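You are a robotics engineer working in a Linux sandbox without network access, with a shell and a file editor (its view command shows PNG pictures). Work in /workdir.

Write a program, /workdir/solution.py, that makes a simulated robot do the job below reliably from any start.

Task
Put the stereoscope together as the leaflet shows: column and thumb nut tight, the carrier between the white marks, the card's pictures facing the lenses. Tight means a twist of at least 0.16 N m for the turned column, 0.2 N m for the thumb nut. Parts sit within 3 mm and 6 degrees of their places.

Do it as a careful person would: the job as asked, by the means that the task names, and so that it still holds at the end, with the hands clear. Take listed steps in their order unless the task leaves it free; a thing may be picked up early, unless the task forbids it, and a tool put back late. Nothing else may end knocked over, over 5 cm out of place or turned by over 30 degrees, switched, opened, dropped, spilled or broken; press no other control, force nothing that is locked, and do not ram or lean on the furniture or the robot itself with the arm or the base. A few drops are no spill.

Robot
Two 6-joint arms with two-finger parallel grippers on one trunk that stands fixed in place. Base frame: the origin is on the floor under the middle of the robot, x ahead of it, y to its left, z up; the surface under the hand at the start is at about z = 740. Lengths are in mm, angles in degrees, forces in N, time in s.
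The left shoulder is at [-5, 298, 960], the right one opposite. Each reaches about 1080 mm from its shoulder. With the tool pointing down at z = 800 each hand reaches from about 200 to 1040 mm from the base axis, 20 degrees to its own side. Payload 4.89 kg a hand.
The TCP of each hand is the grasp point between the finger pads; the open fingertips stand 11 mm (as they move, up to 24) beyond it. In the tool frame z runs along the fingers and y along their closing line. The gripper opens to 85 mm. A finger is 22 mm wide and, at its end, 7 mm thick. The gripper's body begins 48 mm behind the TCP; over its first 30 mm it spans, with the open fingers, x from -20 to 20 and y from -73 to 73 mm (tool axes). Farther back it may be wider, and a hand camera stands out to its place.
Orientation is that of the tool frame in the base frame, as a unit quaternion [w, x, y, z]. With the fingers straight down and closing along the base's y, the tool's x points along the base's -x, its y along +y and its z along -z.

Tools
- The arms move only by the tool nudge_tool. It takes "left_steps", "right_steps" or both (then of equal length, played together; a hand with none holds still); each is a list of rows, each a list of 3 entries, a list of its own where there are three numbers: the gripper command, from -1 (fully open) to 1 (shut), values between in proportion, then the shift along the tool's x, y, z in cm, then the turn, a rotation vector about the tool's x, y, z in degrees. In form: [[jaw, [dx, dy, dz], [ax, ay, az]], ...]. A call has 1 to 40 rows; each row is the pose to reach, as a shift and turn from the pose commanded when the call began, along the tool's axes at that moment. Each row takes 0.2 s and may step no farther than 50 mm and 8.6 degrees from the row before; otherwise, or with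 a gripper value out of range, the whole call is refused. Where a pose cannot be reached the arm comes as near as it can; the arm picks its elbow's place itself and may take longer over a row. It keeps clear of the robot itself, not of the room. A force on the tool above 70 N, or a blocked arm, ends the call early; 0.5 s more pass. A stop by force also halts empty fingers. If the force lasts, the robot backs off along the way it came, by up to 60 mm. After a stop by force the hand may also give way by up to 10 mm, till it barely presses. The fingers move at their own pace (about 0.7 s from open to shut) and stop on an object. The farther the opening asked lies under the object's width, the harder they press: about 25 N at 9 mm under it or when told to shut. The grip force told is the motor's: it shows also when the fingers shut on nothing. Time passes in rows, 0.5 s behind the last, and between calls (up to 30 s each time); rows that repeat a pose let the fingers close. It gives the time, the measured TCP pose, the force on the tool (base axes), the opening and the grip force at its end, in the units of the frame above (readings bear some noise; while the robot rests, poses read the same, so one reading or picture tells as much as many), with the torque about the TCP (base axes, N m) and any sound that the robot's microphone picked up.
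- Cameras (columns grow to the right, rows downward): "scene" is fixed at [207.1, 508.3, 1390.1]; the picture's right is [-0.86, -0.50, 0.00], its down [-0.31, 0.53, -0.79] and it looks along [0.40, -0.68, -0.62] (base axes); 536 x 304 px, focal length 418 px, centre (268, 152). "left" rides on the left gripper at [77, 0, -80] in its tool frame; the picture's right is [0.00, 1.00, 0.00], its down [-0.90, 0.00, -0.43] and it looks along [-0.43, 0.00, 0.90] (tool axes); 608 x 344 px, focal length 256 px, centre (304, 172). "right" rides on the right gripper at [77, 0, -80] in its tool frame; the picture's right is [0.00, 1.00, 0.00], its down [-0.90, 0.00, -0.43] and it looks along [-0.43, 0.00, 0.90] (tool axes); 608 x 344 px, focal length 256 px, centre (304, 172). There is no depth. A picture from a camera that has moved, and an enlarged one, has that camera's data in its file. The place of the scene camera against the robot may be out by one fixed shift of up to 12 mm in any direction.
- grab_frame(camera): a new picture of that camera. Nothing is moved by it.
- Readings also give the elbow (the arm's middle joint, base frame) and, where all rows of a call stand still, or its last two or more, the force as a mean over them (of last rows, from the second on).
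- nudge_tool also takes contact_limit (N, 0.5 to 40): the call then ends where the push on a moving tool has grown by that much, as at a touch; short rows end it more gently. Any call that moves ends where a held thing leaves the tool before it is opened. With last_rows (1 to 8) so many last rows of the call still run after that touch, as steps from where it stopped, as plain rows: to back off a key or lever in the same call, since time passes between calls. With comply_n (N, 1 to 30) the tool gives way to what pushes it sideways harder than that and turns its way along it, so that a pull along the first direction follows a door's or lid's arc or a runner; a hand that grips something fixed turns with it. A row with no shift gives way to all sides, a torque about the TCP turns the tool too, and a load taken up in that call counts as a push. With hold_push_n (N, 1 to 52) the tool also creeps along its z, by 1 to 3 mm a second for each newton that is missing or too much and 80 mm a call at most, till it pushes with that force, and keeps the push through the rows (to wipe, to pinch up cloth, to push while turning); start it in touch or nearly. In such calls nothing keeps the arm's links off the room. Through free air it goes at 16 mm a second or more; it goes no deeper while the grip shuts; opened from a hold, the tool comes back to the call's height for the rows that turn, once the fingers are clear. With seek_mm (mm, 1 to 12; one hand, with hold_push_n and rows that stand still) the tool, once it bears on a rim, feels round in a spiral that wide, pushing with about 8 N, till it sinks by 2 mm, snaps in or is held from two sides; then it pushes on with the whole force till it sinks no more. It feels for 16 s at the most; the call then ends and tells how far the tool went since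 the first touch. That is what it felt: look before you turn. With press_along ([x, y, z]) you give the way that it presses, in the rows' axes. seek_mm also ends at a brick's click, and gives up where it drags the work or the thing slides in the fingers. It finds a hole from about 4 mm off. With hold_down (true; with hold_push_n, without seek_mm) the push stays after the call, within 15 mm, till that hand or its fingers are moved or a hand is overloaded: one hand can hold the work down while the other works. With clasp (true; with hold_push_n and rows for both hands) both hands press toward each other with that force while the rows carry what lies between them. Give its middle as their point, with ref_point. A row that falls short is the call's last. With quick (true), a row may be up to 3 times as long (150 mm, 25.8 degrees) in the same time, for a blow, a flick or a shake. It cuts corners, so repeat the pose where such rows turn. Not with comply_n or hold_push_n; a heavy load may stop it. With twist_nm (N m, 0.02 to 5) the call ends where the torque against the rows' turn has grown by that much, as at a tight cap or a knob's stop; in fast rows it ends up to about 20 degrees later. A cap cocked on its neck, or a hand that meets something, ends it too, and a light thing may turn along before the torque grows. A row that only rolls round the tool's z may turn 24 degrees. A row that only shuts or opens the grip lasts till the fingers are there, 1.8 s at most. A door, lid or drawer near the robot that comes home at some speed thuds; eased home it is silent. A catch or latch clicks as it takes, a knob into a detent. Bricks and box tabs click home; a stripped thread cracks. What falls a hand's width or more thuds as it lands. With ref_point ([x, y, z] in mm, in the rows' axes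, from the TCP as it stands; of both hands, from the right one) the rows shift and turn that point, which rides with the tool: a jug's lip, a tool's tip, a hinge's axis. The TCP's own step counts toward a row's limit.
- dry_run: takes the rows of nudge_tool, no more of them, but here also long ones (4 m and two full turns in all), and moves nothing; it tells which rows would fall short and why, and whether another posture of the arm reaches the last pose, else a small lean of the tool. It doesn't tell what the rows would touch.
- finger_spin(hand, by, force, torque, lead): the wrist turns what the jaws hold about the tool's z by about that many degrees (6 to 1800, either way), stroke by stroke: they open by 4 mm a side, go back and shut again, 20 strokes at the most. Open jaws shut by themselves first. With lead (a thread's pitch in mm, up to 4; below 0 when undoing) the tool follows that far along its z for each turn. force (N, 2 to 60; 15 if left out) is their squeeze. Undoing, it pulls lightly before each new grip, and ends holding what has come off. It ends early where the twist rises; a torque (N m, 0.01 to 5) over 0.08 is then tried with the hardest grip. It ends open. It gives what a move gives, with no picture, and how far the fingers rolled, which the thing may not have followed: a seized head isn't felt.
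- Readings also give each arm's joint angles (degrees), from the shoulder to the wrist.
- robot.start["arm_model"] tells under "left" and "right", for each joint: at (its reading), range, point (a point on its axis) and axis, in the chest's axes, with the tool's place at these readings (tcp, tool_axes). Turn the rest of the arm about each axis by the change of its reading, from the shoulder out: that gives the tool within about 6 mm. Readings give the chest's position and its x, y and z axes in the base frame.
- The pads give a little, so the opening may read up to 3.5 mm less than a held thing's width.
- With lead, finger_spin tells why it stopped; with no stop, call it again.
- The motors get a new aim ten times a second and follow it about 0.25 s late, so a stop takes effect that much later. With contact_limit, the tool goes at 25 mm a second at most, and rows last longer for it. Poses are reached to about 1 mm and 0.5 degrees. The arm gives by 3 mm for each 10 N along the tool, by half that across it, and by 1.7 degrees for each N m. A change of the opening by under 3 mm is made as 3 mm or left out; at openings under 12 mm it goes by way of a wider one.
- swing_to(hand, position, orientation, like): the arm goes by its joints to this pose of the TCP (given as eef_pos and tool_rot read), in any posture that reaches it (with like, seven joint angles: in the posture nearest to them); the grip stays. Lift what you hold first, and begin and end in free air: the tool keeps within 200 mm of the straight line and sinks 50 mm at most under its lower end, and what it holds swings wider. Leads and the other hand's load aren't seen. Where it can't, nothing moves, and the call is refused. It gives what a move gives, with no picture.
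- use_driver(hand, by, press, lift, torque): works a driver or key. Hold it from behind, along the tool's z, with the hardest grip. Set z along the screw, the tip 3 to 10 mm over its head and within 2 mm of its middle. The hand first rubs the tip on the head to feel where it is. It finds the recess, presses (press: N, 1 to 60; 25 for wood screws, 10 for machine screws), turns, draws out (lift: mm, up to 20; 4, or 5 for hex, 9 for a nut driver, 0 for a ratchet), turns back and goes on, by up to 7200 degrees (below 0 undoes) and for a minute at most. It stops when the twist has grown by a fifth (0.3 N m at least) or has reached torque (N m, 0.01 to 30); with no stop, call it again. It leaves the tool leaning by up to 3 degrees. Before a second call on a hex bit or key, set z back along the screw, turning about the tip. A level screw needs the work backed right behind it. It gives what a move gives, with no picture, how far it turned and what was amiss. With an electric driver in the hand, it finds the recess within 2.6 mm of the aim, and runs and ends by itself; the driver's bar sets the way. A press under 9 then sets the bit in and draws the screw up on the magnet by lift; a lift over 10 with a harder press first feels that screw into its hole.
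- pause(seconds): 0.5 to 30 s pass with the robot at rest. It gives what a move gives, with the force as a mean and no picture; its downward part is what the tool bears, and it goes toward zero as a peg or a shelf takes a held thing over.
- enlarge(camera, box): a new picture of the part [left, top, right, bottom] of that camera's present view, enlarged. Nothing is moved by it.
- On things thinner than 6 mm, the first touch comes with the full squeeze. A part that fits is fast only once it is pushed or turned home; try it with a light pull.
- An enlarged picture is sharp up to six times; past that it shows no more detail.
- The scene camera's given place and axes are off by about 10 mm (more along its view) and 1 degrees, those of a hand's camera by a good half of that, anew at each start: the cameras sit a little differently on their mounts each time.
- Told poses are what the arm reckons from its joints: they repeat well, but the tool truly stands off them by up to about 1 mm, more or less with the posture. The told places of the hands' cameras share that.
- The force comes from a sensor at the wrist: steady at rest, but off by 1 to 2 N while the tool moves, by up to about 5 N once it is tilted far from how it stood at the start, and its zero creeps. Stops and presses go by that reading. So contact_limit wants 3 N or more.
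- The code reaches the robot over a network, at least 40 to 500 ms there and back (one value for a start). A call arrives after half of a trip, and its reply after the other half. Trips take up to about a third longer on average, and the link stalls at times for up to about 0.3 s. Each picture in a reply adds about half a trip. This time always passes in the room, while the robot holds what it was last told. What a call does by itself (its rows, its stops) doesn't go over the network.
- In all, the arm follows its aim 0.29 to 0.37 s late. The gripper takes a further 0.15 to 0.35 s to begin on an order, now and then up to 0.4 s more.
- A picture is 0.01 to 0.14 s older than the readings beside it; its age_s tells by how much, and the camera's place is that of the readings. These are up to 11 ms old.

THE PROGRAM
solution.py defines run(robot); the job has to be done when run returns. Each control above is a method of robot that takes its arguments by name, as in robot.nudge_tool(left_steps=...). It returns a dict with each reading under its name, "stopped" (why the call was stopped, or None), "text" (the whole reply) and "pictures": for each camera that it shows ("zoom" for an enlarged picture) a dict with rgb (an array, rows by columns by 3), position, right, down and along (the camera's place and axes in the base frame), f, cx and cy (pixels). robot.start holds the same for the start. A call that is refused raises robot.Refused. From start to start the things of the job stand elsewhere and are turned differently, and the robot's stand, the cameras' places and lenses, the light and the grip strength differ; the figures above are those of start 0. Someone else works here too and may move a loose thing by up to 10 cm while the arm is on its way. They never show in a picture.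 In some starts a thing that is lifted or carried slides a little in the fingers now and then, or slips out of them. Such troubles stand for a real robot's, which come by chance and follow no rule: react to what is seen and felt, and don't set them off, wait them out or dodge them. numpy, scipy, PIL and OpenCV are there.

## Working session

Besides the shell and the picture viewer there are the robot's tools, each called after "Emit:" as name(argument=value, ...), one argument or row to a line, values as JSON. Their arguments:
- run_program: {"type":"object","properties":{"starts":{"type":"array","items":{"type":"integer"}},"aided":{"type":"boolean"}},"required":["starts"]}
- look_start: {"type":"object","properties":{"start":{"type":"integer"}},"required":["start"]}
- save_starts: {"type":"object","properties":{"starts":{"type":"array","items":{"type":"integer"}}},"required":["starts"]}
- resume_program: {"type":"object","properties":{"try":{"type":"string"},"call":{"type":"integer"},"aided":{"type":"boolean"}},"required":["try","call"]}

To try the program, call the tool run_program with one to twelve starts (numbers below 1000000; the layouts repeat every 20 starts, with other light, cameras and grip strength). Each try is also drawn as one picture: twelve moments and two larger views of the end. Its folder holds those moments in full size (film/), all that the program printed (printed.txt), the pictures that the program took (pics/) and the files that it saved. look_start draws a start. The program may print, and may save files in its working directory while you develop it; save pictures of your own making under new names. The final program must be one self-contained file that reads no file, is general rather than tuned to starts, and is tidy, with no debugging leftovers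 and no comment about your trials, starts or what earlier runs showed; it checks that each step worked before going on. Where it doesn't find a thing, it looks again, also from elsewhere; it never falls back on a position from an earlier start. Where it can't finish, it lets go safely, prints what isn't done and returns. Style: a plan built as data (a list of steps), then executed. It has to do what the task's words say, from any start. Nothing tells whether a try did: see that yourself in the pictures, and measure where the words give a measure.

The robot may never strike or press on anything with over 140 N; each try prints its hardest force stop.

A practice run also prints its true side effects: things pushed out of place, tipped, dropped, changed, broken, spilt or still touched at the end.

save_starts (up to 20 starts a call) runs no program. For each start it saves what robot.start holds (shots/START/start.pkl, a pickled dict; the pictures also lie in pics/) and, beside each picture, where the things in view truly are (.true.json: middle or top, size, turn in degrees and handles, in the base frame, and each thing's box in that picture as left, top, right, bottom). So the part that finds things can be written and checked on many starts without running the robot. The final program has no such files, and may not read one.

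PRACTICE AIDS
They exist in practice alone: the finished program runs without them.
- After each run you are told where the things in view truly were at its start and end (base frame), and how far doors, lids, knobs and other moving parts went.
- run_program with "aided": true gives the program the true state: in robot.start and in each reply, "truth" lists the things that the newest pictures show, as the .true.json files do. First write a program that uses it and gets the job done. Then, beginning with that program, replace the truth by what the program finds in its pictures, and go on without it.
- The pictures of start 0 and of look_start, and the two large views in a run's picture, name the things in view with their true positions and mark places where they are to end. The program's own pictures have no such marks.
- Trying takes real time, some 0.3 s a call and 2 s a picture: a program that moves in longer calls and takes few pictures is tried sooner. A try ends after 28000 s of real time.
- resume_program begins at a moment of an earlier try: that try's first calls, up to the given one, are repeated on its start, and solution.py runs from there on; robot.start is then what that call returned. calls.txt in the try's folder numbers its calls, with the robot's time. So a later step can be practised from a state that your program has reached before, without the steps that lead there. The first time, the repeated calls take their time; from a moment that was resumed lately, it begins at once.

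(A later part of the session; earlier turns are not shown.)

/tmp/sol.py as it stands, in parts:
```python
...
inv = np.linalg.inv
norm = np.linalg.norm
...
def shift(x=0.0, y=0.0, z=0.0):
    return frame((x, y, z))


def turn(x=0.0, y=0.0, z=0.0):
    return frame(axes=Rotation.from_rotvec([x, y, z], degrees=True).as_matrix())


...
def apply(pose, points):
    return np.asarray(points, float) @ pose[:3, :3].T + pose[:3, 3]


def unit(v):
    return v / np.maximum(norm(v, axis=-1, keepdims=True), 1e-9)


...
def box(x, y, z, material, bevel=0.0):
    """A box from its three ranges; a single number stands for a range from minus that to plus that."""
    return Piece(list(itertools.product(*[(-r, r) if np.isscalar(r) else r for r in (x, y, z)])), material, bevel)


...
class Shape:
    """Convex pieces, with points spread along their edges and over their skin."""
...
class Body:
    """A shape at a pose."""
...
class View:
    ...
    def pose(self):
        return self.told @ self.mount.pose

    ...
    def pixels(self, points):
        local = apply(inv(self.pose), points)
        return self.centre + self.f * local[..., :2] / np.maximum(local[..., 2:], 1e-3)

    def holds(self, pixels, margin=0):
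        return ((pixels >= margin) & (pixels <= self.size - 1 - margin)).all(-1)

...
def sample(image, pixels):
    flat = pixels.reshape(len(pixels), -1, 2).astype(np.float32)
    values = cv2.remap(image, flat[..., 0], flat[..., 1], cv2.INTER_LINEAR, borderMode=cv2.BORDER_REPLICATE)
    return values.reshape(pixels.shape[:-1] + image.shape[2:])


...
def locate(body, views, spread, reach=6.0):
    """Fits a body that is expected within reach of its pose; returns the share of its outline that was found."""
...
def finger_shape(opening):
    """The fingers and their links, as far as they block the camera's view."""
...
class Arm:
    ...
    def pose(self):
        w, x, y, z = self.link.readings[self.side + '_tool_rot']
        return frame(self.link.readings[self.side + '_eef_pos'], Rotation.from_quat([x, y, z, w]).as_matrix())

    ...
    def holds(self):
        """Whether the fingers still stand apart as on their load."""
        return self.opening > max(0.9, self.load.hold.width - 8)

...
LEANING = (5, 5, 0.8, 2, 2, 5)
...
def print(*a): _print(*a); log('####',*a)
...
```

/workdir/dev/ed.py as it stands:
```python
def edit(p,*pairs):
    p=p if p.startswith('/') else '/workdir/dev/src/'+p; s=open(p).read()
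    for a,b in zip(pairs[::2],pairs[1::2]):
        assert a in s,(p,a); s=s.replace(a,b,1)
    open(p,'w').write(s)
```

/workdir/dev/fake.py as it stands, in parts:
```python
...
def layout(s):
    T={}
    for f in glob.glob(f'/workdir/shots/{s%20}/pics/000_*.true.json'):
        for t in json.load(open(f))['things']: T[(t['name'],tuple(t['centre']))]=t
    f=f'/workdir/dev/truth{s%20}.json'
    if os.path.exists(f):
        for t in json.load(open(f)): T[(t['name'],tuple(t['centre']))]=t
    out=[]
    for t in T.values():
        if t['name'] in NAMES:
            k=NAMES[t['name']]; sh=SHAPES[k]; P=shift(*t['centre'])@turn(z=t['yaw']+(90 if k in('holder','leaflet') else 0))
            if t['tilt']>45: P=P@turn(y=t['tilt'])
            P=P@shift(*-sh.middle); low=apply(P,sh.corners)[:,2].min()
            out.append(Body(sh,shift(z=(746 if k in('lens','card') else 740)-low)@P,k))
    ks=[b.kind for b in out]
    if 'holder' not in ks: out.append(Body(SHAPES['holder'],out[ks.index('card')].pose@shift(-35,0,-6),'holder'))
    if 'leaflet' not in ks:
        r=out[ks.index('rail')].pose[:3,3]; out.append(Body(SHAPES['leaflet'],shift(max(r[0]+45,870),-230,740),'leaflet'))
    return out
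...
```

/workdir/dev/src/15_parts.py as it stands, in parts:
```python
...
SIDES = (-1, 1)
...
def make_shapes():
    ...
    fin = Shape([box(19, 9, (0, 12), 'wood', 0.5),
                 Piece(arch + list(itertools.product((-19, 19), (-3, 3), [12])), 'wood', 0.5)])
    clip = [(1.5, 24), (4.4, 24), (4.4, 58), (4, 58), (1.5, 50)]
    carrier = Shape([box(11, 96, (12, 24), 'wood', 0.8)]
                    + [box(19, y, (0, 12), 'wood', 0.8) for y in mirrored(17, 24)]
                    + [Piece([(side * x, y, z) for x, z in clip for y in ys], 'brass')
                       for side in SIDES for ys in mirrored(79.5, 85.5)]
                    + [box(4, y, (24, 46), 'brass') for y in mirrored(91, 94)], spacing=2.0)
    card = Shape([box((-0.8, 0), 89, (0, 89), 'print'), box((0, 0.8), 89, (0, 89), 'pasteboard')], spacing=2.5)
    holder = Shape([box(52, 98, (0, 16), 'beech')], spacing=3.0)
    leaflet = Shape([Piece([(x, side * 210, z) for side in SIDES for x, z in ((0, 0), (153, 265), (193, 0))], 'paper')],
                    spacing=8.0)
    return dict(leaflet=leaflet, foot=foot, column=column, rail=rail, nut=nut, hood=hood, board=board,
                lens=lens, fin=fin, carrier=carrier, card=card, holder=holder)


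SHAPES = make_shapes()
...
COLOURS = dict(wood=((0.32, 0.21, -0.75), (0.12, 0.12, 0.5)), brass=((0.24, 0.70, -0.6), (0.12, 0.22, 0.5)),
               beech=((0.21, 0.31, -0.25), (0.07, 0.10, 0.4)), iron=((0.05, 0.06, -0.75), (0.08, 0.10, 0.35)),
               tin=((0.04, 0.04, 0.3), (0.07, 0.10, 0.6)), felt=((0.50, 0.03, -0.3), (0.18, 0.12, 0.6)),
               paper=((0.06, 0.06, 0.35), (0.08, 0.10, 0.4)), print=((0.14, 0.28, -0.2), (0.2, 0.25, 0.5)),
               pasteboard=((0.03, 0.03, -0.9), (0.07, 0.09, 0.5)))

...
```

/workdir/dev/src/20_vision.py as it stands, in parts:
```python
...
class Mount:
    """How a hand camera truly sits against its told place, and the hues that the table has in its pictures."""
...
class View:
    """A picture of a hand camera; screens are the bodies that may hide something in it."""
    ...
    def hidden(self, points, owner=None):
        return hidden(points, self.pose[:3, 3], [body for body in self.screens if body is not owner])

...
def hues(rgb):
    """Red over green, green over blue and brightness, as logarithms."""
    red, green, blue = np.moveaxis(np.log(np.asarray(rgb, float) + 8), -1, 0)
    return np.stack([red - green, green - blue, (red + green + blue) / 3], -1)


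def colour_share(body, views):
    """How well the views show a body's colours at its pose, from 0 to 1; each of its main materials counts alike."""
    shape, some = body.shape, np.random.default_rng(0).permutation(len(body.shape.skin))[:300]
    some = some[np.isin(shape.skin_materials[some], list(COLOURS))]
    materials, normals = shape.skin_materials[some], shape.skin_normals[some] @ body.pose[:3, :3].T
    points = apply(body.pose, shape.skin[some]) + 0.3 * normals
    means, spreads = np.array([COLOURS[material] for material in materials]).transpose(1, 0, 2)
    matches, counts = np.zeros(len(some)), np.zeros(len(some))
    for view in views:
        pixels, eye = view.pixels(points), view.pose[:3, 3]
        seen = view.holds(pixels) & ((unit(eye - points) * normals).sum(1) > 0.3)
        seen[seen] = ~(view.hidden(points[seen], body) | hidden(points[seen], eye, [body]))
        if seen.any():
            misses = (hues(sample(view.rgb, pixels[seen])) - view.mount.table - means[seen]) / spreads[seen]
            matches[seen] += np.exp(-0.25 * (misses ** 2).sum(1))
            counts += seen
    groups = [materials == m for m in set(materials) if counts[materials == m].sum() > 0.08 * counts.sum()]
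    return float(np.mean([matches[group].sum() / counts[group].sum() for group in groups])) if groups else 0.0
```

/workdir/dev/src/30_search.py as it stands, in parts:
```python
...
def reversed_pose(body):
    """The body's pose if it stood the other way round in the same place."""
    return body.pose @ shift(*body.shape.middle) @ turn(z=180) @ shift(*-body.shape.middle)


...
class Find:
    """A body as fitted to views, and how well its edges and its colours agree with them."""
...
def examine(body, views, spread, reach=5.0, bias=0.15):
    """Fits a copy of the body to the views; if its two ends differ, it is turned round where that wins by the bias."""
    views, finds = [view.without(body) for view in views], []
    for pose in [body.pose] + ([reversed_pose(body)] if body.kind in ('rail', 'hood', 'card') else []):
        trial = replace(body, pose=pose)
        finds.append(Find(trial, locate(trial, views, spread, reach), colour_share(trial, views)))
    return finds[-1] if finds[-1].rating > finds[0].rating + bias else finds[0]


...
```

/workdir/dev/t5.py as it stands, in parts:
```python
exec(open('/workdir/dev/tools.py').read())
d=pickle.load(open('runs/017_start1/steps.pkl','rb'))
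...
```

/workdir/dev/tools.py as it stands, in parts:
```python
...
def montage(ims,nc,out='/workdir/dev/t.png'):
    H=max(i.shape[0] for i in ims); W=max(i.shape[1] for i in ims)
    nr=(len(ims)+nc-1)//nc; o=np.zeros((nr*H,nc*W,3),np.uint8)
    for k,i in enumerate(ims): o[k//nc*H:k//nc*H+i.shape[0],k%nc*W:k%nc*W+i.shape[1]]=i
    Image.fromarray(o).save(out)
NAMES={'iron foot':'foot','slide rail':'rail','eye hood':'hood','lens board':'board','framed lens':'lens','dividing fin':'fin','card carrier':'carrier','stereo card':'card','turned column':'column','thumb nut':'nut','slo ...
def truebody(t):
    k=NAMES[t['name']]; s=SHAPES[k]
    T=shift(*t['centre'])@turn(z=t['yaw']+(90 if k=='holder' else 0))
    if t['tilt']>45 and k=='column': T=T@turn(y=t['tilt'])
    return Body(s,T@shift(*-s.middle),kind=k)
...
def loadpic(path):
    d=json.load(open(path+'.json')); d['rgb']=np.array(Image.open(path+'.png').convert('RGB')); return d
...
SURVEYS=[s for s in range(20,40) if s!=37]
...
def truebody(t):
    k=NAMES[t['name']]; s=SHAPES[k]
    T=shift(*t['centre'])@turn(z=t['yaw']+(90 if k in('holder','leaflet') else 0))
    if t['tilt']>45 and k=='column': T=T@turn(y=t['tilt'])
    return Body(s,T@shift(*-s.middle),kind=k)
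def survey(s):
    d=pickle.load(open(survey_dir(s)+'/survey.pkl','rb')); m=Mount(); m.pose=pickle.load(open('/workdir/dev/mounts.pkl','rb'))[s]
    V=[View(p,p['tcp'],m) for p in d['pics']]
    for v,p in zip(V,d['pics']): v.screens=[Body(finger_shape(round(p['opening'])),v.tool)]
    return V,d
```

View /workdir/dev/t.png

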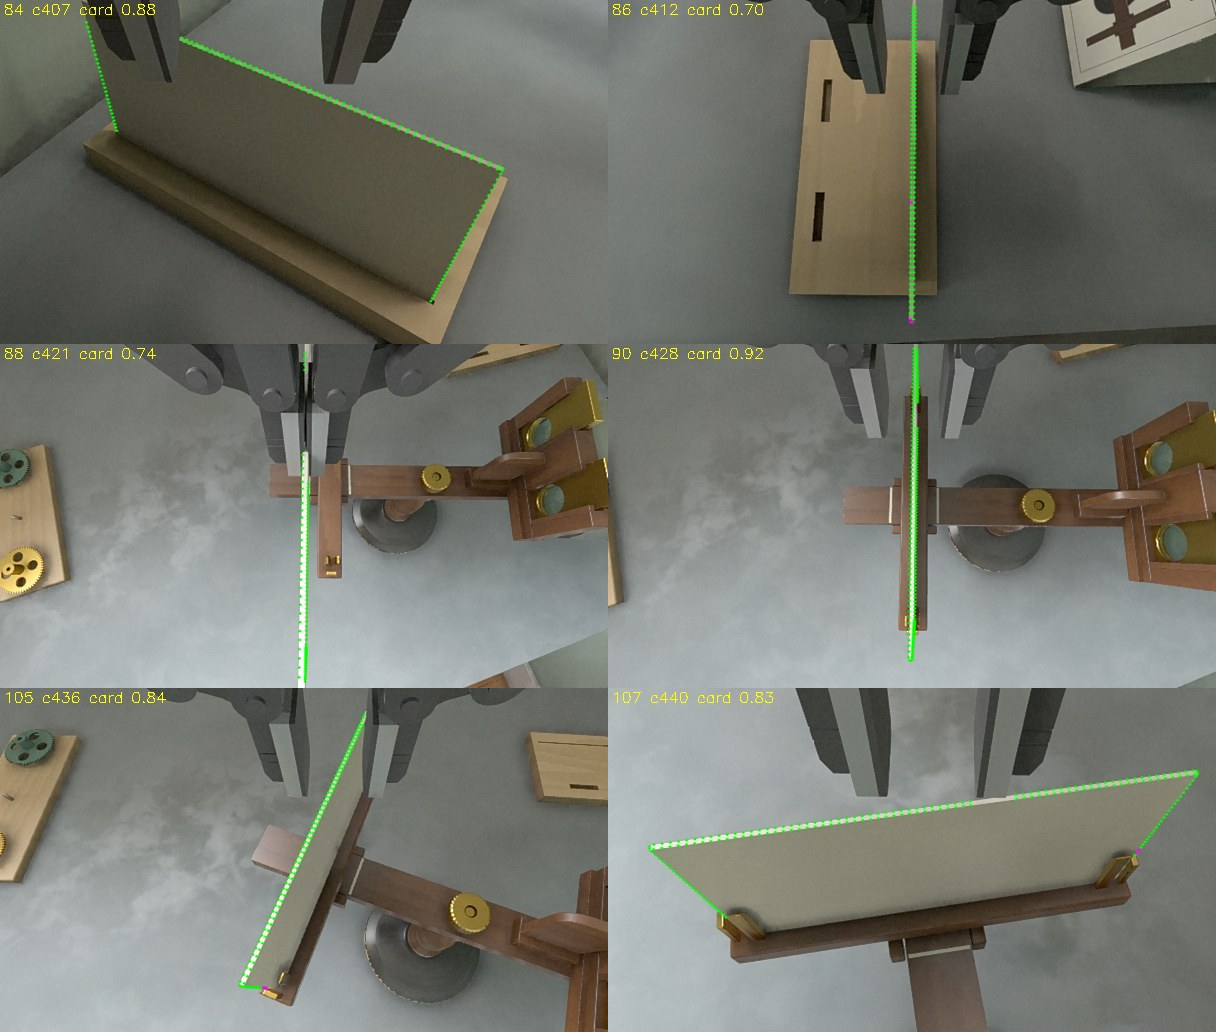

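```bash
cd /workdir; sed -n 60,120p dev/tools.py; cat > /tmp/card1.py <<'E'
exec(open('/workdir/dev/tools.py').read())
ims=[]
for s in SURVEYS:
    V,d=survey(s)
    T=[t for t in json.load(open(f'/workdir/dev/truth{s%20}.json')) ]
    T=T if isinstance(T[0],dict) else None
    t=[t for t in T if t['name']=='stereo card'][0]
    b=truebody(t)
    locate(b,V,LEANING,3)
    best=None
    for v in V:
        eye=apply(inv(b.pose),v.pose[:3,3]); c=unit(eye-b.shape.middle)[0]
        ys,zs=np.meshgrid(np.arange(89,-89,-1.),np.arange(89,0,-1.))
        P=apply(b.pose,np.stack([0*ys,ys,zs],-1)); px=v.pixels(P)
        if v.holds(px).mean()>.9 and c<0:
            sc=-c/norm(eye)
            if best is None or sc>best[0]: best=(sc,sample(v.rgb,px),c)
    if best:
        im=(255*(best[1]/255.)**.7).astype(np.uint8); im=cv2.resize(im,None,fx=1.6,fy=1.6); cv2.putText(im,f'{s} {best[2]:.2f}',(3,14),0,.5,(255,255,0)); ims.append(im)
montage(ims,4)
E
python3 /tmp/card1.py
```

```text
(no output)
```

View /workdir/dev/t.png

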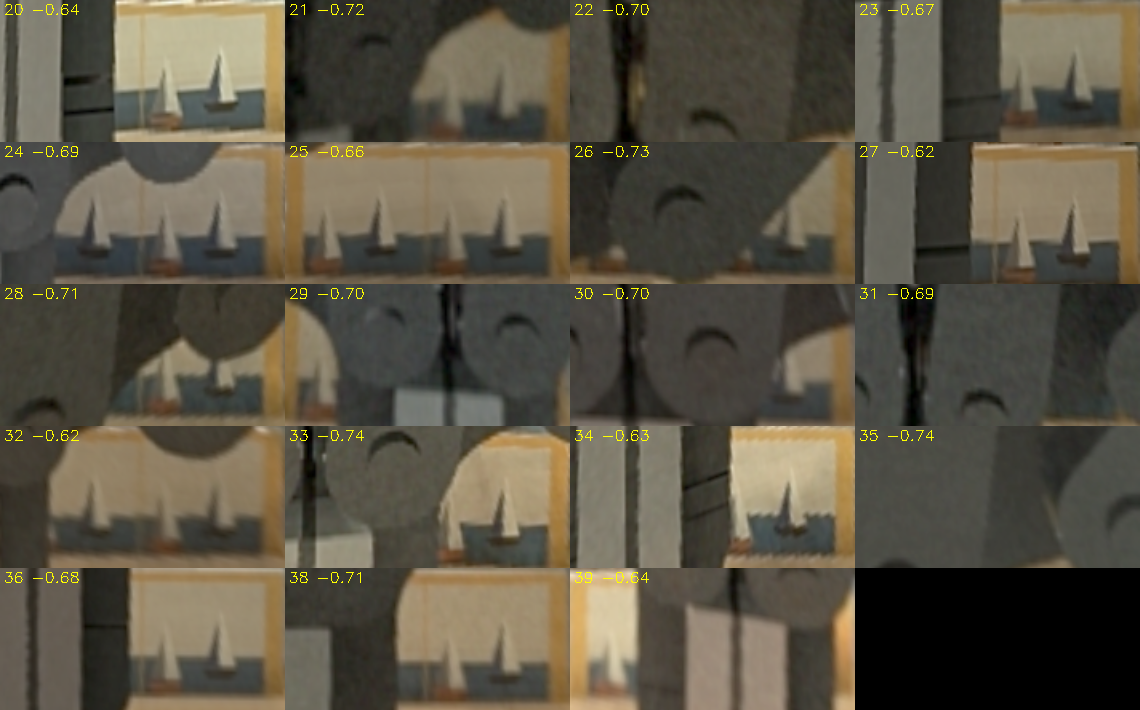

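```bash
cd /workdir; cat dev/fake.py; cat dev/fk.sh; cat dev/ed.py; cat dev/mk.py
```

```text
"""Kinematic stand-in for the robot (development only). usage: fake.py layout [options]"""
import sys,os,pickle,json,runpy,time,glob
import numpy as np, cv2
from scipy.spatial.transform import Rotation
G={}; exec(compile(''.join(open(f).read() for f in sorted(glob.glob('/workdir/dev/src/[12]*.py'))),'fakesrc','exec'),G); globals().update({k:v for k,v in G.items() if not k.startswith('__')})
NAMES={'leaflet':'leaflet','iron foot':'foot','slide rail':'rail','eye hood':'hood','lens board':'board','framed lens':'lens','dividing fin':'fin','card carrier':'carrier','stereo card':'card','turned column':'column','thumb nut':'nut','slotted holder':'holder'}
BACK={v:k for k,v in NAMES.items()}
COL=dict(wood=(72,50,38),brass=(100,78,33),iron=(52,48,48),steel=(190,190,190),tin=(175,170,165),felt=(105,60,58),print=(120,102,78),pasteboard=(55,55,55),beech=(125,100,70),paper=(180,172,165),pad=(28,28,28))
def layout(s):
    T={}
    for f in glob.glob(f'/workdir/shots/{s%20}/pics/000_*.true.json'):
        for t in json.load(open(f))['things']: T[(t['name'],tuple(t['centre']))]=t
    f=f'/workdir/dev/truth{s%20}.json'
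    if os.path.exists(f):
        for t in json.load(open(f)): T[(t['name'],tuple(t['centre']))]=t
    out=[]
    for t in T.values():
        if t['name'] in NAMES:
            k=NAMES[t['name']]; sh=SHAPES[k]; P=shift(*t['centre'])@turn(z=t['yaw']+(90 if k in('holder','leaflet') else 0))
            if t['tilt']>45: P=P@turn(y=t['tilt'])
            P=P@shift(*-sh.middle); low=apply(P,sh.corners)[:,2].min()
            out.append(Body(sh,shift(z=(746 if k in('lens','card') else 740)-low)@P,k))
    ks=[b.kind for b in out]
    if 'holder' not in ks: out.append(Body(SHAPES['holder'],out[ks.index('card')].pose@shift(-35,0,-6),'holder'))
    if 'leaflet' not in ks:
        r=out[ks.index('rail')].pose[:3,3]; out.append(Body(SHAPES['leaflet'],shift(max(r[0]+45,870),-230,740),'leaflet'))
    return out
class Fake:
    class Refused(Exception): pass
    def __init__(s,n,events=()):
        s.rng=np.random.default_rng(n); s.bodies=layout(n); st=pickle.load(open(f'/workdir/shots/{n%20}/start.pkl','rb'))
        s.wall={4:-625,6:-625,12:-625,5:-675,17:-675}.get(n%20,-575); s.t=0; s.calls=0; s.pics=0; s.events=list(events); s.fixed={}; s.turned={}; s.warn=set()
        s.start=st; link=Link(s); s.arms={k:Arm(link,k) for k in('left','right')}
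        s.pose={k:a.pose for k,a in s.arms.items()}; s.open=dict(left=85.,right=85.); s.held=dict(left=None,right=None); s.grip={}; s.tz=0
        s.mount={k:from_vector(s.rng.normal(size=6)*[3,3,3,.3,.3,.3]) for k in s.pose}
        pics={k:s.render(k) for k in s.pose}; s.start=dict(st,**s.reply()); s.start['pictures']=dict(st['pictures'],**pics)
    def reply(s,stopped=None,**k):
        s.calls+=1; s.t+=0.5; r=dict(stopped=stopped,text=str(stopped or ''),time_s=round(s.t,1),pictures={})
        for a,p in s.pose.items():
            x,y,z,w=Rotation.from_matrix(p[:3,:3]).as_quat()
            r.update({a+'_eef_pos':p[:3,3].round(1).tolist(),a+'_tool_rot':np.round([w,x,y,z],3).tolist(),a+'_opening':round(s.open[a],1),a+'_wrist_force':[0,0,0],a+'_mean force':[0,0,0],a+'_ft_torque':[0,0,s.tz]})
        r['truth']=[dict(name=BACK[b.kind],centre=b.middle.round().tolist(),tilt=round(angle(b.pose[:3,2],UP)),yaw=round(heading(b.pose[:3,1])-90-(90 if b.kind in('holder','leaflet') else 0))) for b in s.bodies]
        r.update(k); return r
    def render(s,side,box=None):
        p0=s.start['pictures'][side]; f,c=p0['f'],np.array([304.,172.])
        if box: z=608/(box[2]-box[0]); f,c=f*z,(c-box[:2])*z
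        told=s.pose[side]@CAMERA; cam=told@s.mount[side]; back=inv(cam); S=2
        im=np.zeros((344*S,608*S,3),np.uint8); im[:]=(112,114,116)
        def draw(pts,col):
            L=apply(back,pts)
            if (L[:,2]<5).any():
                out=[]
                for a,b in zip(L,np.roll(L,-1,0)):
                    if a[2]>=5: out.append(a)
                    if (a[2]>=5)!=(b[2]>=5): out.append(a+(b-a)*(5-a[2])/(b[2]-a[2]))
                if len(out)<3: return
                L=np.array(out)
            px=np.clip((c+f*L[:,:2]/L[:,2:])*S-.5,-1e5,1e5); cv2.fillConvexPoly(im,np.rint(px*16).astype(np.int32),tuple(map(float,col)),8,4)
        draw(np.array([(0,s.wall,740),(1400,s.wall,740),(1400,s.wall,1800),(0,s.wall,1800)]),(78,92,75))
        items=[]; h=s.open[side]/2; tip=fingertip(2*h)
        fingers=Body(type('S',(),dict(pieces=[p for p in pad_pieces(h,tip)])),s.pose[side])
        for b in s.bodies+[fingers]:
            eye=apply(inv(b.pose),cam[:3,3])
            for p in b.shape.pieces:
                top=apply(b.pose,p.points)[:,2]
                items.append(((round(top.min()/2)+(999 if b is s.held[side] else 0),-norm(p.middle-eye)) if b is not fingers else (top.min()/2+(0 if s.held[side] is not None else 99),0),b,p,eye))
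        for _,b,p,eye in sorted(items,key=lambda i:i[0]):
            for t,n in zip(p.triangles,p.normals):
                if n@(eye-t[0])>0:
                    col=np.array(COL[p.material],float)
                    draw(apply(b.pose,t),np.clip(col*(0.8+0.38*(b.pose[:3,:3]@n)@unit(np.array([-.4,.3,.8]))),0,255))
            if b.kind=='rail' and p is b.shape.pieces[0] and eye[2]>12:
                for x in(80,120): draw(apply(b.pose,[(x-1,-15,12),(x+1,-15,12),(x+1,15,12),(x-1,15,12)]),(230,230,230))
                draw(apply(b.pose,circle(4.5,12)),(20,15,10))
        im=cv2.resize(im,(608,344),interpolation=cv2.INTER_AREA).astype(float)+s.rng.normal(0,2,(344,608,3)); s.pics+=1
        return dict(rgb=np.clip(im,0,255).astype(np.uint8),position=told[:3,3].tolist(),right=told[:3,0].tolist(),down=told[:3,1].tolist(),along=told[:3,2].tolist(),f=f,cx=c[0],cy=c[1])
    def grab_frame(s,camera): return s.reply(pictures={camera:s.render(camera)})
    def enlarge(s,camera,box):
        assert 0<=box[0]<box[2]<=608 and 0<=box[1]<box[3]<=344,box
        return s.reply(pictures={'zoom':s.render(camera,box)})
    def pause(s,seconds): s.t+=seconds; return s.reply()
    def seats(s,part):
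        for st in PLAN:
            if st.part.split()[0]==part.kind:
                for b in s.bodies:
                    if b.kind==st.base: yield st,b,b.pose@shift(*st.seat)
    def floor(s,part,pose,slack=1.0):
        """how far the part is above what stops it"""
        for st,b,seat in s.seats(part):
            d=norm((pose-seat)[:2,3]); h=pose[2,3]-seat[2,3]
            if d<12 and -20<h<st.depth+30 and pose[2,2]>.98:
                if d>slack and h>st.depth-1.6: return h-st.depth,None
                return h-(max(0,3.6-s.turned.get(part.kind,0)/288) if st.twist else 0),(st,b,seat)
        return apply(pose,part.shape.corners)[:,2].min()-740,None
    def say(s,m):
        if m not in s.warn: s.warn.add(m); print('FAKE:',m,'call',s.calls)
    def nudge_tool(s,left_steps=None,right_steps=None,contact_limit=None,quick=False,hold_push_n=None,seek_mm=None,twist_nm=None,ref_point=(0,0,0),press_along=None,**k):
        side='left' if left_steps else 'right'; rows=left_steps or right_steps; json.dumps(rows); assert not k,k
        if not 1<=len(rows)<=40: raise s.Refused('rows')
        o=s.pose[side]; ref=shift(*ref_point); poses=[o@ref@from_vector(np.r_[np.array(r[1])*10,r[2]])@inv(ref) for r in rows]
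        for a,b,r in zip([o]+poses,poses,rows):
            v=to_vector(inv(a)@b); m=3 if quick else 1
            if norm(v[:3])>50*m or norm(v[3:])>(max(24,8.6*m) if norm(v[3:5])<.01 else 8.6*m) or abs(r[0])>1: raise s.Refused(f'step {v}')
        stopped=None; s.t+=0.5; drop=0
        for p,r in zip(poses,rows):
            s.t+=0.2; part=s.held[side]; p=shift(z=-drop)@p; was=s.pose[side]
            if abs(s.arms[side].roll(p))>175: s.say('roll limit'); break
            if part is not None:
                h,on=s.floor(part,p@s.grip[side],4 if seek_mm else 3 if hold_push_n else 1)
                if on and (h<on[0].depth-2 or seek_mm):
                    d=(on[2]-p@s.grip[side])[:2,3]; p=shift(*d)@p
                if (hold_push_n or (h<.5 and norm(np.array(r[1]))==0)) and on and on[0].twist:
                    dz=to_vector(inv(was)@p)[5]; s.turned[part.kind]=s.turned.get(part.kind,0)+dz; s.tz=round(.03+max(0,s.turned[part.kind]-1037)*.013,2)
                    if twist_nm and s.tz>twist_nm: stopped='the torque grew by the amount asked'
                if h<0 or hold_push_n:
                    p=shift(z=-h)@p; drop+=h
                    if contact_limit: stopped='the force on the tool changed by as much as was asked'
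                    elif h<-2 and not hold_push_n: s.say(f'{part.kind} pressed by {h:.1f}')
                part.pose=p@s.grip[side]
                for b in s.bodies:
                    if b is not part and not(on or any(b is q for _,q,_ in s.seats(part))) and b.kind!='holder' and norm(b.middle-part.middle)<b.shape.radius+part.shape.radius:
                        if b.shape.distance(apply(inv(b.pose)@part.pose,part.shape.skin[::7])).min()<-.7: s.say(f'{part.kind} hits {b.kind}')
            s.pose[side]=p; want=42.5*(1-r[0])
            if abs(want-s.open[side])>1: s.fingers(side,want)
            balls=placed(p,hand_balls(round(s.open[side]))); L=s.arms[side].links(p)
            if L is None: s.say('beyond the joints')
            else: balls=np.vstack([balls,L])
            if (balls[:,2]-balls[:,3]).min()<739.5: s.say('hand hits table')
            if (balls[:,1]-balls[:,3]).min()<s.wall: s.say('arm hits wall')
            for b in s.bodies:
                if b is not s.held[side] and b.clearance(balls)<-1.2:
                    s.say(f'hand hits {b.kind}')
                    if contact_limit: stopped='the force on the tool changed by as much as was asked'
            for e in list(s.events):
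                m=e(s,side)
                if m: s.events.remove(e); stopped=m if isinstance(m,str) else stopped
            if stopped: break
        if seek_mm: stopped='it sank and bears again'; s.t+=3
        if not stopped and s.held[side] is None: s.pose[side]=s.pose[side]@from_vector(s.rng.normal(size=6)*[.25,.25,.2,.03,.03,.03])
        return s.reply(stopped)
    def fingers(s,side,want):
        p=s.pose[side]; part=s.held[side]
        if part is not None:
            if want>s.open[side]:
                s.held[side]=None; s.open[side]=want; s.tz=0; s.t+=1; h,on=s.floor(part,part.pose,3)
                if h>6: s.say(f'{part.kind} let go {h:.0f} above its rest')
                part.pose=shift(z=-h)@part.pose
                if on: part.pose=shift(*on[2][:2,3],part.pose[2,3])@turn(z=heading(part.pose[:3,0])); s.fixed[id(part)]=on[0].part
            return
        s.t+=1
        if want<s.open[side]:
            tip=fingertip(min(s.open[side],want+20))
            def inside(b):
                q=apply(inv(p)@b.pose,np.vstack([b.shape.skin,b.shape.at])); return q[(abs(q[:,0])<11)&(q[:,2]<tip)&(q[:,2]>tip-37)&(abs(q[:,1])<s.open[side]/2+.5)]
            for b,q in sorted(((b,inside(b)) for b in s.bodies),key=lambda r:-np.ptp(r[1][:,1]) if len(r[1])>3 else 0):
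                if len(q)>3 and np.ptp(q[:,1])>want:
                    if b.kind not in('nut','column'):
                        ax=max([sg*b.pose[:3,i] for i in range(3) for sg in SIDES],key=lambda a:a@p[:3,1]); c=apply(p,q.mean(0))
                        b.pose=shift(*c)@frame(axes=Rotation.align_vectors([p[:3,1]],[ax])[0].as_matrix())@shift(*-c)@b.pose; q=inside(b)
                    b.pose=p@shift(y=-(q[:,1].max()+q[:,1].min())/2)@inv(p)@b.pose
                    s.held[side],s.grip[side],s.open[side]=b,inv(p)@b.pose,max(1.9,np.ptp(q[:,1])-1); s.fixed.pop(id(b),0); return
        s.open[side]=want
def pad_pieces(h,tip):
    for sd in SIDES:
        yield Piece([(a*x,sd*y,z) for a in SIDES for y in (h+.1,h+6.9) for x,z in [(10.85,tip-37),(10.85,tip-3),(9.95,tip-.9),(7.85,tip)]],'pad')
if __name__=='__main__':
    os.makedirs(f'/tmp/fake{sys.argv[1]}',exist_ok=True); os.chdir(f'/tmp/fake{sys.argv[1]}')
    ev=[]
    if len(sys.argv)>3:
        exec(open('/workdir/dev/events.py').read()); ev=[eval(a) for a in sys.argv[3:]]
    r=Fake(int(sys.argv[1]),ev); t=time.time()
    try: runpy.run_path(sys.argv[2])['run'](r)
    finally: print('FAKE END',sys.argv[1],'placed',len(r.fixed),'sim',round(r.t),'calls',r.calls,'pics',r.pics,'cpu',round(time.time()-t),sorted(r.warn))
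#!/bin/bash
# fk.sh layouts...  (two at a time)
cp /tmp/sol.py /tmp/sol_$$.py
printf '%s\n' "$@" | xargs -P ${P:-2} -I{} sh -c "rm -rf /tmp/fake{}; OMP_NUM_THREADS=1 timeout 1500 python3 /workdir/dev/fake.py {} /tmp/sol_$$.py > /tmp/f{}.txt 2>&1"
for n in "$@"; do tail -n 12 /tmp/f$n.txt; done
def edit(p,*pairs):
    p=p if p.startswith('/') else '/workdir/dev/src/'+p; s=open(p).read()
    for a,b in zip(pairs[::2],pairs[1::2]):
        assert a in s,(p,a); s=s.replace(a,b,1)
    open(p,'w').write(s)
# mk.py [-o out] [experiment.py ...] [state.pkl]  -> solution.py ; mk.py final
import sys,glob,pickle
a=sys.argv[1:]; out='/workdir/solution.py'
if a[:1]==['-o']: out=a[1]; a=a[2:]
s=''.join(open(f).read() for f in sorted(glob.glob('/workdir/dev/src/[0-9]*.py')))
if a!=['final']:
    s+=open('/workdir/dev/harness.py').read()
    for f in a: s+=open(f).read() if f.endswith('.py') else f'\nBLOB={open(f,"rb").read()!r}\n'
open(out,'w').write(s); compile(s,'s','exec')
```

```bash
cd /workdir; ls dev; cat dev/events.py 2>/dev/null; cat > /tmp/e.py <<'E'
exec(open('/workdir/dev/ed.py').read())
edit('15_parts.py',
"""    card = Shape([box((-0.8, 0), 89, (0, 89), 'print'), box((0, 0.8), 89, (0, 89), 'pasteboard')], spacing=2.5)""",
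"""    card = Shape([box(0.8, 89, (0, 89), 'pasteboard')], spacing=2.5)""",
"""print=((0.14, 0.28, -0.2), (0.2, 0.25, 0.5)),
               pasteboard=((0.03, 0.03, -0.9), (0.07, 0.09, 0.5)))""",
"""pasteboard=((0.14, 0.28, -0.2), (0.2, 0.25, 0.5)))""")
s=open('/workdir/dev/src/20_vision.py').read()
s=s[:s.index('def colour_share')]+'''def skin_hues(body, some, view):
    """Which of some points of a body's skin the view shows, and their hues against the table's."""
    normals = body.shape.skin_normals[some] @ body.pose[:3, :3].T
    points, eye = apply(body.pose, body.shape.skin[some]) + 0.3 * normals, view.pose[:3, 3]
    pixels = view.pixels(points)
    seen = view.holds(pixels) & ((unit(eye - points) * normals).sum(1) > 0.3)
    seen[seen] = ~(view.hidden(points[seen], body) | hidden(points[seen], eye, [body]))
    return seen, hues(sample(view.rgb, np.clip(pixels, 0, view.size))[seen]) - view.mount.table


def colour_share(body, views):
    """How well the views show a body's colours at its pose, from 0 to 1; each of its main materials counts alike."""
    some = np.random.default_rng(0).permutation(len(body.shape.skin))[:300]
    some = some[np.isin(body.shape.skin_materials[some], list(COLOURS))]
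    materials = body.shape.skin_materials[some]
    means, spreads = np.array([COLOURS[material] for material in materials]).transpose(1, 0, 2)
    matches, counts = np.zeros(len(some)), np.zeros(len(some))
    for view in views:
        seen, found = skin_hues(body, some, view)
        matches[seen] += np.exp(-0.25 * (((found - means[seen]) / spreads[seen]) ** 2).sum(1))
        counts += seen
    groups = [materials == m for m in set(materials) if counts[materials == m].sum() > 0.08 * counts.sum()]
    return float(np.mean([matches[group].sum() / counts[group].sum() for group in groups])) if groups else 0.0


def facing(card, views):
    """Which way the card's pictures face: above zero toward its -x, as they should, and zero if no face shows.

    The printed face is the one on which the hue varies.
    """
    skin, votes = card.shape.skin, 0.0
    for view, side in itertools.product(views, SIDES):
        face = np.flatnonzero((skin[:, 0] * side > 0.7) & (abs(skin[:, 1]) < 70) & (abs(skin[:, 2] - 48) < 32))
        seen, found = skin_hues(card, face, view)
        shown = min(seen[skin[face, 2] < 36].mean(), seen[skin[face, 2] > 52].mean())
        if shown > 0.25:
            variety = np.ptp(np.percentile(found[:, 0] + found[:, 1], (8, 92)))
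            votes -= side * shown * np.clip(variety / 0.25 - 1, -1, 1)
    return votes
'''
open('/workdir/dev/src/20_vision.py','w').write(s)
edit('30_search.py',
"""if body.kind in ('rail', 'hood', 'card') else []):
        trial = replace(body, pose=pose)
        finds.append(Find(trial, locate(trial, views, spread, reach), colour_share(trial, views)))
    return finds[-1] if finds[-1].rating > finds[0].rating + bias else finds[0]
""",
"""if body.kind in ('rail', 'hood') else []):
        trial = replace(body, pose=pose)
        finds.append(Find(trial, locate(trial, views, spread, reach), colour_share(trial, views)))
    find = finds[-1] if finds[-1].rating > finds[0].rating + bias else finds[0]
    if body.kind == 'card':
        votes = facing(find.body, views)
        find.body.pose = find.body.pose if votes >= 0 else reversed_pose(find.body)
        find.colours *= abs(votes) > 0.1
    return find
""",
"""    \"\"\"Fits a copy of the body to the views; if its two ends differ, it is turned round where that wins by the bias.\"\"\"""",
"""    \"\"\"Fits a copy of the body to the views; if its two ends differ, it is turned round where that wins by the bias.

    The card counts as found only where the views tell its front from its back.
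    \"\"\"""")
E
python3 /tmp/e.py
cat > /tmp/card2.py <<'E'
exec(open('/workdir/dev/tools.py').read())
def var(card,views):
    out=[]; skin=card.shape.skin
    for view, side in itertools.product(views, SIDES):
        face = np.flatnonzero((skin[:, 0] * side > 0.7) & (abs(skin[:, 1]) < 70) & (abs(skin[:, 2] - 48) < 32))
        seen, found = skin_hues(card, face, view)
        shown = min(seen[skin[face, 2] < 36].mean(), seen[skin[face, 2] > 52].mean())
        if shown > 0.25: out.append(f"{'F' if side<0 else 'B'}{np.ptp(np.percentile(found[:, 0] + found[:, 1], (8, 92))):.2f}({shown:.1f})")
    return out
for s in SURVEYS:
    V,d=survey(s)
    T=json.load(open(f'/workdir/dev/truth{s%20}.json'))
    B=[truebody(t) for t in T if t['name'] in NAMES]
    b=[x for x in B if x.kind=='card'][0]
    for v in V: v.screens[:-1]=[x for x in B if x is not b and x.kind!='lens']
    locate(b,V,LEANING,3)
    print(s,round(facing(b,V),2),*var(b,V))
R='/workdir/runs/027_start47'; TC=pickle.load(open(R+'/tcps.pkl','rb')); files=sorted(glob.glob(R+'/pics/*.png'))[3:]
keys=sorted(TC); print(len(keys),len(files))
for k,f in zip(keys,files):
    if k>400:
        side,tool,op,mp,tab=TC[k]; m=Mount(); m.pose,m.table=mp,tab
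        v=View(loadpic(f[:-4]),tool[:3,3],m,[Body(finger_shape(round(op)),tool)])
        b=Body(SHAPES['card'],shift(724.5,-446.5,746)@turn(z=-3.5) if k<415 else shift(503.7,-80.3,884)@turn(z=-110.2),'card')
        print(k,round(facing(b,[v]),2),*var(b,[v]))
E
python3 /tmp/card2.py
```

```text
_all.py
base.py
cal0.pkl
cal1.pkl
dims.py
e1.py
e2.py
e3.py
e4.py
e5.py
e6.py
e7.py
e8.py
ed.py
fake.py
fk.sh
harness.py
log.sh
m.py
mk.py
mont.py
mounts.pkl
ortho.py
ov.py
ov0.png
ov1.png
ov2.png
ov3.png
ov4.png
r1.py
src
t.png
t1.py
t2.png
t2.py
t3.png
t3.py
t4.py
t5.py
tools.py
truth0.json
truth1.json
truth10.json
truth11.json
truth12.json
truth13.json
truth14.json
truth15.json
truth16.json
truth18.json
truth19.json
truth2.json
truth3.json
truth4.json
truth5.json
truth6.json
truth7.json
truth8.json
truth9.json
20 1.0 F0.45(0.4) F0.32(1.0) F0.35(1.0)
21 0.61 F0.24(1.0) F0.31(1.0) F0.46(0.5)
22 -0.09 F0.22(1.0) F0.25(1.0)
23 1.05 F0.36(1.0) F0.40(1.0)
24 0.81 F0.18(1.0) F0.37(1.0) F0.40(1.0)
25 0.83 F0.46(0.5) F0.12(0.4) F0.28(0.4) F0.39(1.0)
26 0.55 F0.22(1.0) F0.31(0.9) F0.39(0.8)
27 0.8 F0.35(0.8) F0.38(1.0)
28 1.14 F0.33(1.0) F0.12(0.3) F0.24(0.4) F0.40(1.0) F0.49(0.4)
29 -0.18 F0.18(1.0) F0.28(1.0)
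30 -0.27 F0.18(1.0) F0.25(1.0)
31 -0.19 F0.20(1.0) F0.25(1.0)
32 -0.21 F0.18(0.7) F0.25(1.0)
33 1.03 F0.29(1.0) F0.39(1.0) F0.50(0.3)
34 1.65 F0.54(0.3) F0.39(1.0) F0.45(1.0)
35 0.36 F0.29(1.0) F0.30(1.0)
36 0.35 F0.40(0.4) F0.23(1.0) F0.30(1.0)
38 0.15 F0.18(1.0) F0.27(1.0) F0.37(0.8)
39 -0.45 F0.14(1.0) F0.26(0.4)
121 121
401 0.0
403 0.0
405 0.0
407 0.53 B0.08(0.8)
408 0.55 B0.08(0.8)
412 0.0
414 0.0
417 0.0
421 0.0
423 0.0
428 0.0
430 0.0
432 0.0
434 0.92 F0.68(0.9)
436 0.0
438 0.0
440 0.85 B0.04(1.0)
```

```bash
cd /workdir; sed -i 's|if shown > 0.25: out.append.*|if shown > 0.25:\n            y,z=skin[face][seen,1:].T; A=np.c_[y*0+1,y,z,y*y,y*z,z*z]; r=found-A@np.linalg.lstsq(A,found,rcond=None)[0]; out.append(f"{'"'F' if side<0 else 'B'"'}{np.median(abs(r),0).round(3)}")|' /tmp/card2.py; python3 /tmp/card2.py
```

```text
20 1.0 F[0.02 0.02 0.07] F[0.01 0.02 0.06] F[0.02 0.02 0.05]
21 0.61 F[0.02 0.02 0.04] F[0.02 0.02 0.05] F[0.02 0.02 0.07]
22 -0.09 F[0.02 0.02 0.06] F[0.01 0.02 0.06]
23 1.05 F[0.02 0.02 0.06] F[0.02 0.02 0.05]
24 0.81 F[0.01 0.02 0.06] F[0.02 0.02 0.05] F[0.02 0.02 0.06]
25 0.83 F[0.02 0.02 0.09] F[0.01 0.01 0.04] F[0.02 0.02 0.08] F[0.01 0.02 0.05]
26 0.55 F[0.02 0.02 0.06] F[0.02 0.02 0.05] F[0.02 0.02 0.06]
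27 0.8 F[0.01 0.02 0.06] F[0.01 0.02 0.05]
28 1.14 F[0.02 0.02 0.05] F[0.01 0.01 0.04] F[0.01 0.02 0.06] F[0.02 0.02 0.05] F[0.02 0.02 0.06]
29 -0.18 F[0.01 0.02 0.05] F[0.02 0.02 0.05]
30 -0.27 F[0.01 0.02 0.04] F[0.01 0.02 0.05]
31 -0.19 F[0.02 0.02 0.07] F[0.02 0.02 0.05]
32 -0.21 F[0.02 0.02 0.04] F[0.01 0.02 0.04]
33 1.03 F[0.02 0.02 0.07] F[0.02 0.02 0.06] F[0.02 0.02 0.09]
34 1.65 F[0.02 0.03 0.08] F[0.02 0.02 0.06] F[0.02 0.02 0.07]
35 0.36 F[0.02 0.02 0.05] F[0.01 0.02 0.05]
36 0.35 F[0.02 0.02 0.06] F[0.01 0.02 0.05] F[0.01 0.02 0.05]
38 0.15 F[0.01 0.02 0.04] F[0.01 0.02 0.05] F[0.02 0.02 0.06]
39 -0.45 F[0.01 0.02 0.04] F[0.02 0.02 0.07]
121 121
401 0.0
403 0.0
405 0.0
407 0.53 B[0.01 0.01 0.02]
408 0.55 B[0.01 0.01 0.02]
412 0.0
414 0.0
417 0.0
421 0.0
423 0.0
428 0.0
430 0.0
432 0.0
434 0.92 F[0.04 0.04 0.06]
436 0.0
438 0.0
440 0.85 B[0.01 0.01 0.01]
```

```bash
cd /workdir; cat > /tmp/e.py <<'E'
import re
s=open('/tmp/card2.py').read()
a=s.index('def var'); b=s.index('for s in SURVEYS')
s=s[:a]+'''def var(card,views):
    out=[]; skin=card.shape.skin
    for view, side in itertools.product(views, SIDES):
        bands = [skin_hues(card, np.flatnonzero((skin[:,0]*side > 0.7) & (abs(skin[:,1]) < 75) & (abs(skin[:,2] - z) < 6)), view) for z in (24, 47)]
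        shown = min(seen.mean() for seen, _ in bands)
        if shown > 0.25:
            c=np.median(bands[1][1],0) - np.median(bands[0][1],0); out.append(f"{'F' if side<0 else 'B'}{c[0]+c[1]:.2f}+{c[2]:.2f}({shown:.1f})")
    return out
'''+s[b:]
s=s.replace("v.screens[:-1]=[x for x in B if x is not b and x.kind!='lens']","v.screens[:-1]=[x for x in B if x is not b and x.kind!='lens']")
open('/tmp/card2.py','w').write(s)
E
python3 /tmp/e.py; python3 /tmp/card2.py
```

```text
20 1.0 F0.27+0.86(0.5) F0.16+0.78(1.0) F0.22+0.87(1.0)
21 0.61 F0.13+0.72(1.0) F0.19+0.69(1.0) F0.26+0.73(0.5)
22 -0.09 F0.12+0.79(1.0) F0.12+0.74(1.0)
23 1.05 F0.40+0.99(0.3) F0.20+0.86(1.0) F0.26+0.94(1.0)
24 0.81 F0.09+0.70(1.0) F0.21+0.84(1.0) F0.24+0.83(1.0)
25 0.83 F0.28+0.88(0.7) F0.02+0.72(0.4) F0.14+0.75(0.6) F0.22+0.86(1.0)
26 0.55 F0.11+0.78(1.0) F0.16+0.73(1.0) F0.20+0.78(0.8)
27 0.8 F0.34+0.81(0.5) F0.16+0.78(0.8) F0.22+0.79(1.0)
28 1.14 F0.19+0.89(1.0) F0.11+0.76(0.4) F0.25+0.84(1.0) F0.31+0.84(0.4)
29 -0.18 F0.06+0.75(1.0) F0.17+0.75(1.0)
30 -0.27 F0.06+0.75(1.0) F0.14+0.73(1.0)
31 -0.19 F0.06+0.81(1.0) F0.13+0.78(1.0)
32 -0.21 F0.09+0.64(0.8) F0.15+0.81(1.0)
33 1.03 F0.14+0.87(1.0) F0.23+0.82(1.0) F0.35+0.77(0.4)
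34 1.65 F0.47+0.93(0.3) F0.23+0.85(1.0) F0.25+0.95(1.0)
35 0.36 F0.18+0.86(1.0) F0.16+0.77(1.0)
36 0.35 F0.28+0.83(0.4) F0.14+0.68(1.0) F0.20+0.77(1.0)
38 0.15 F0.08+0.67(1.0) F0.16+0.72(1.0) F0.19+0.76(0.9)
39 -0.45 F0.04+0.63(1.0) F0.11+0.77(0.9)
121 121
401 0.0
403 0.0
405 0.0
407 0.53 B-0.03+0.12(1.0)
408 0.55 B-0.02+0.11(1.0)
412 0.0
414 0.0
417 0.0
421 0.0
423 0.0
428 0.0
430 0.0
432 0.0
434 0.92 F0.46+0.67(1.0)
436 0.0
438 0.0
440 0.85 B0.00+0.05(1.0)
```

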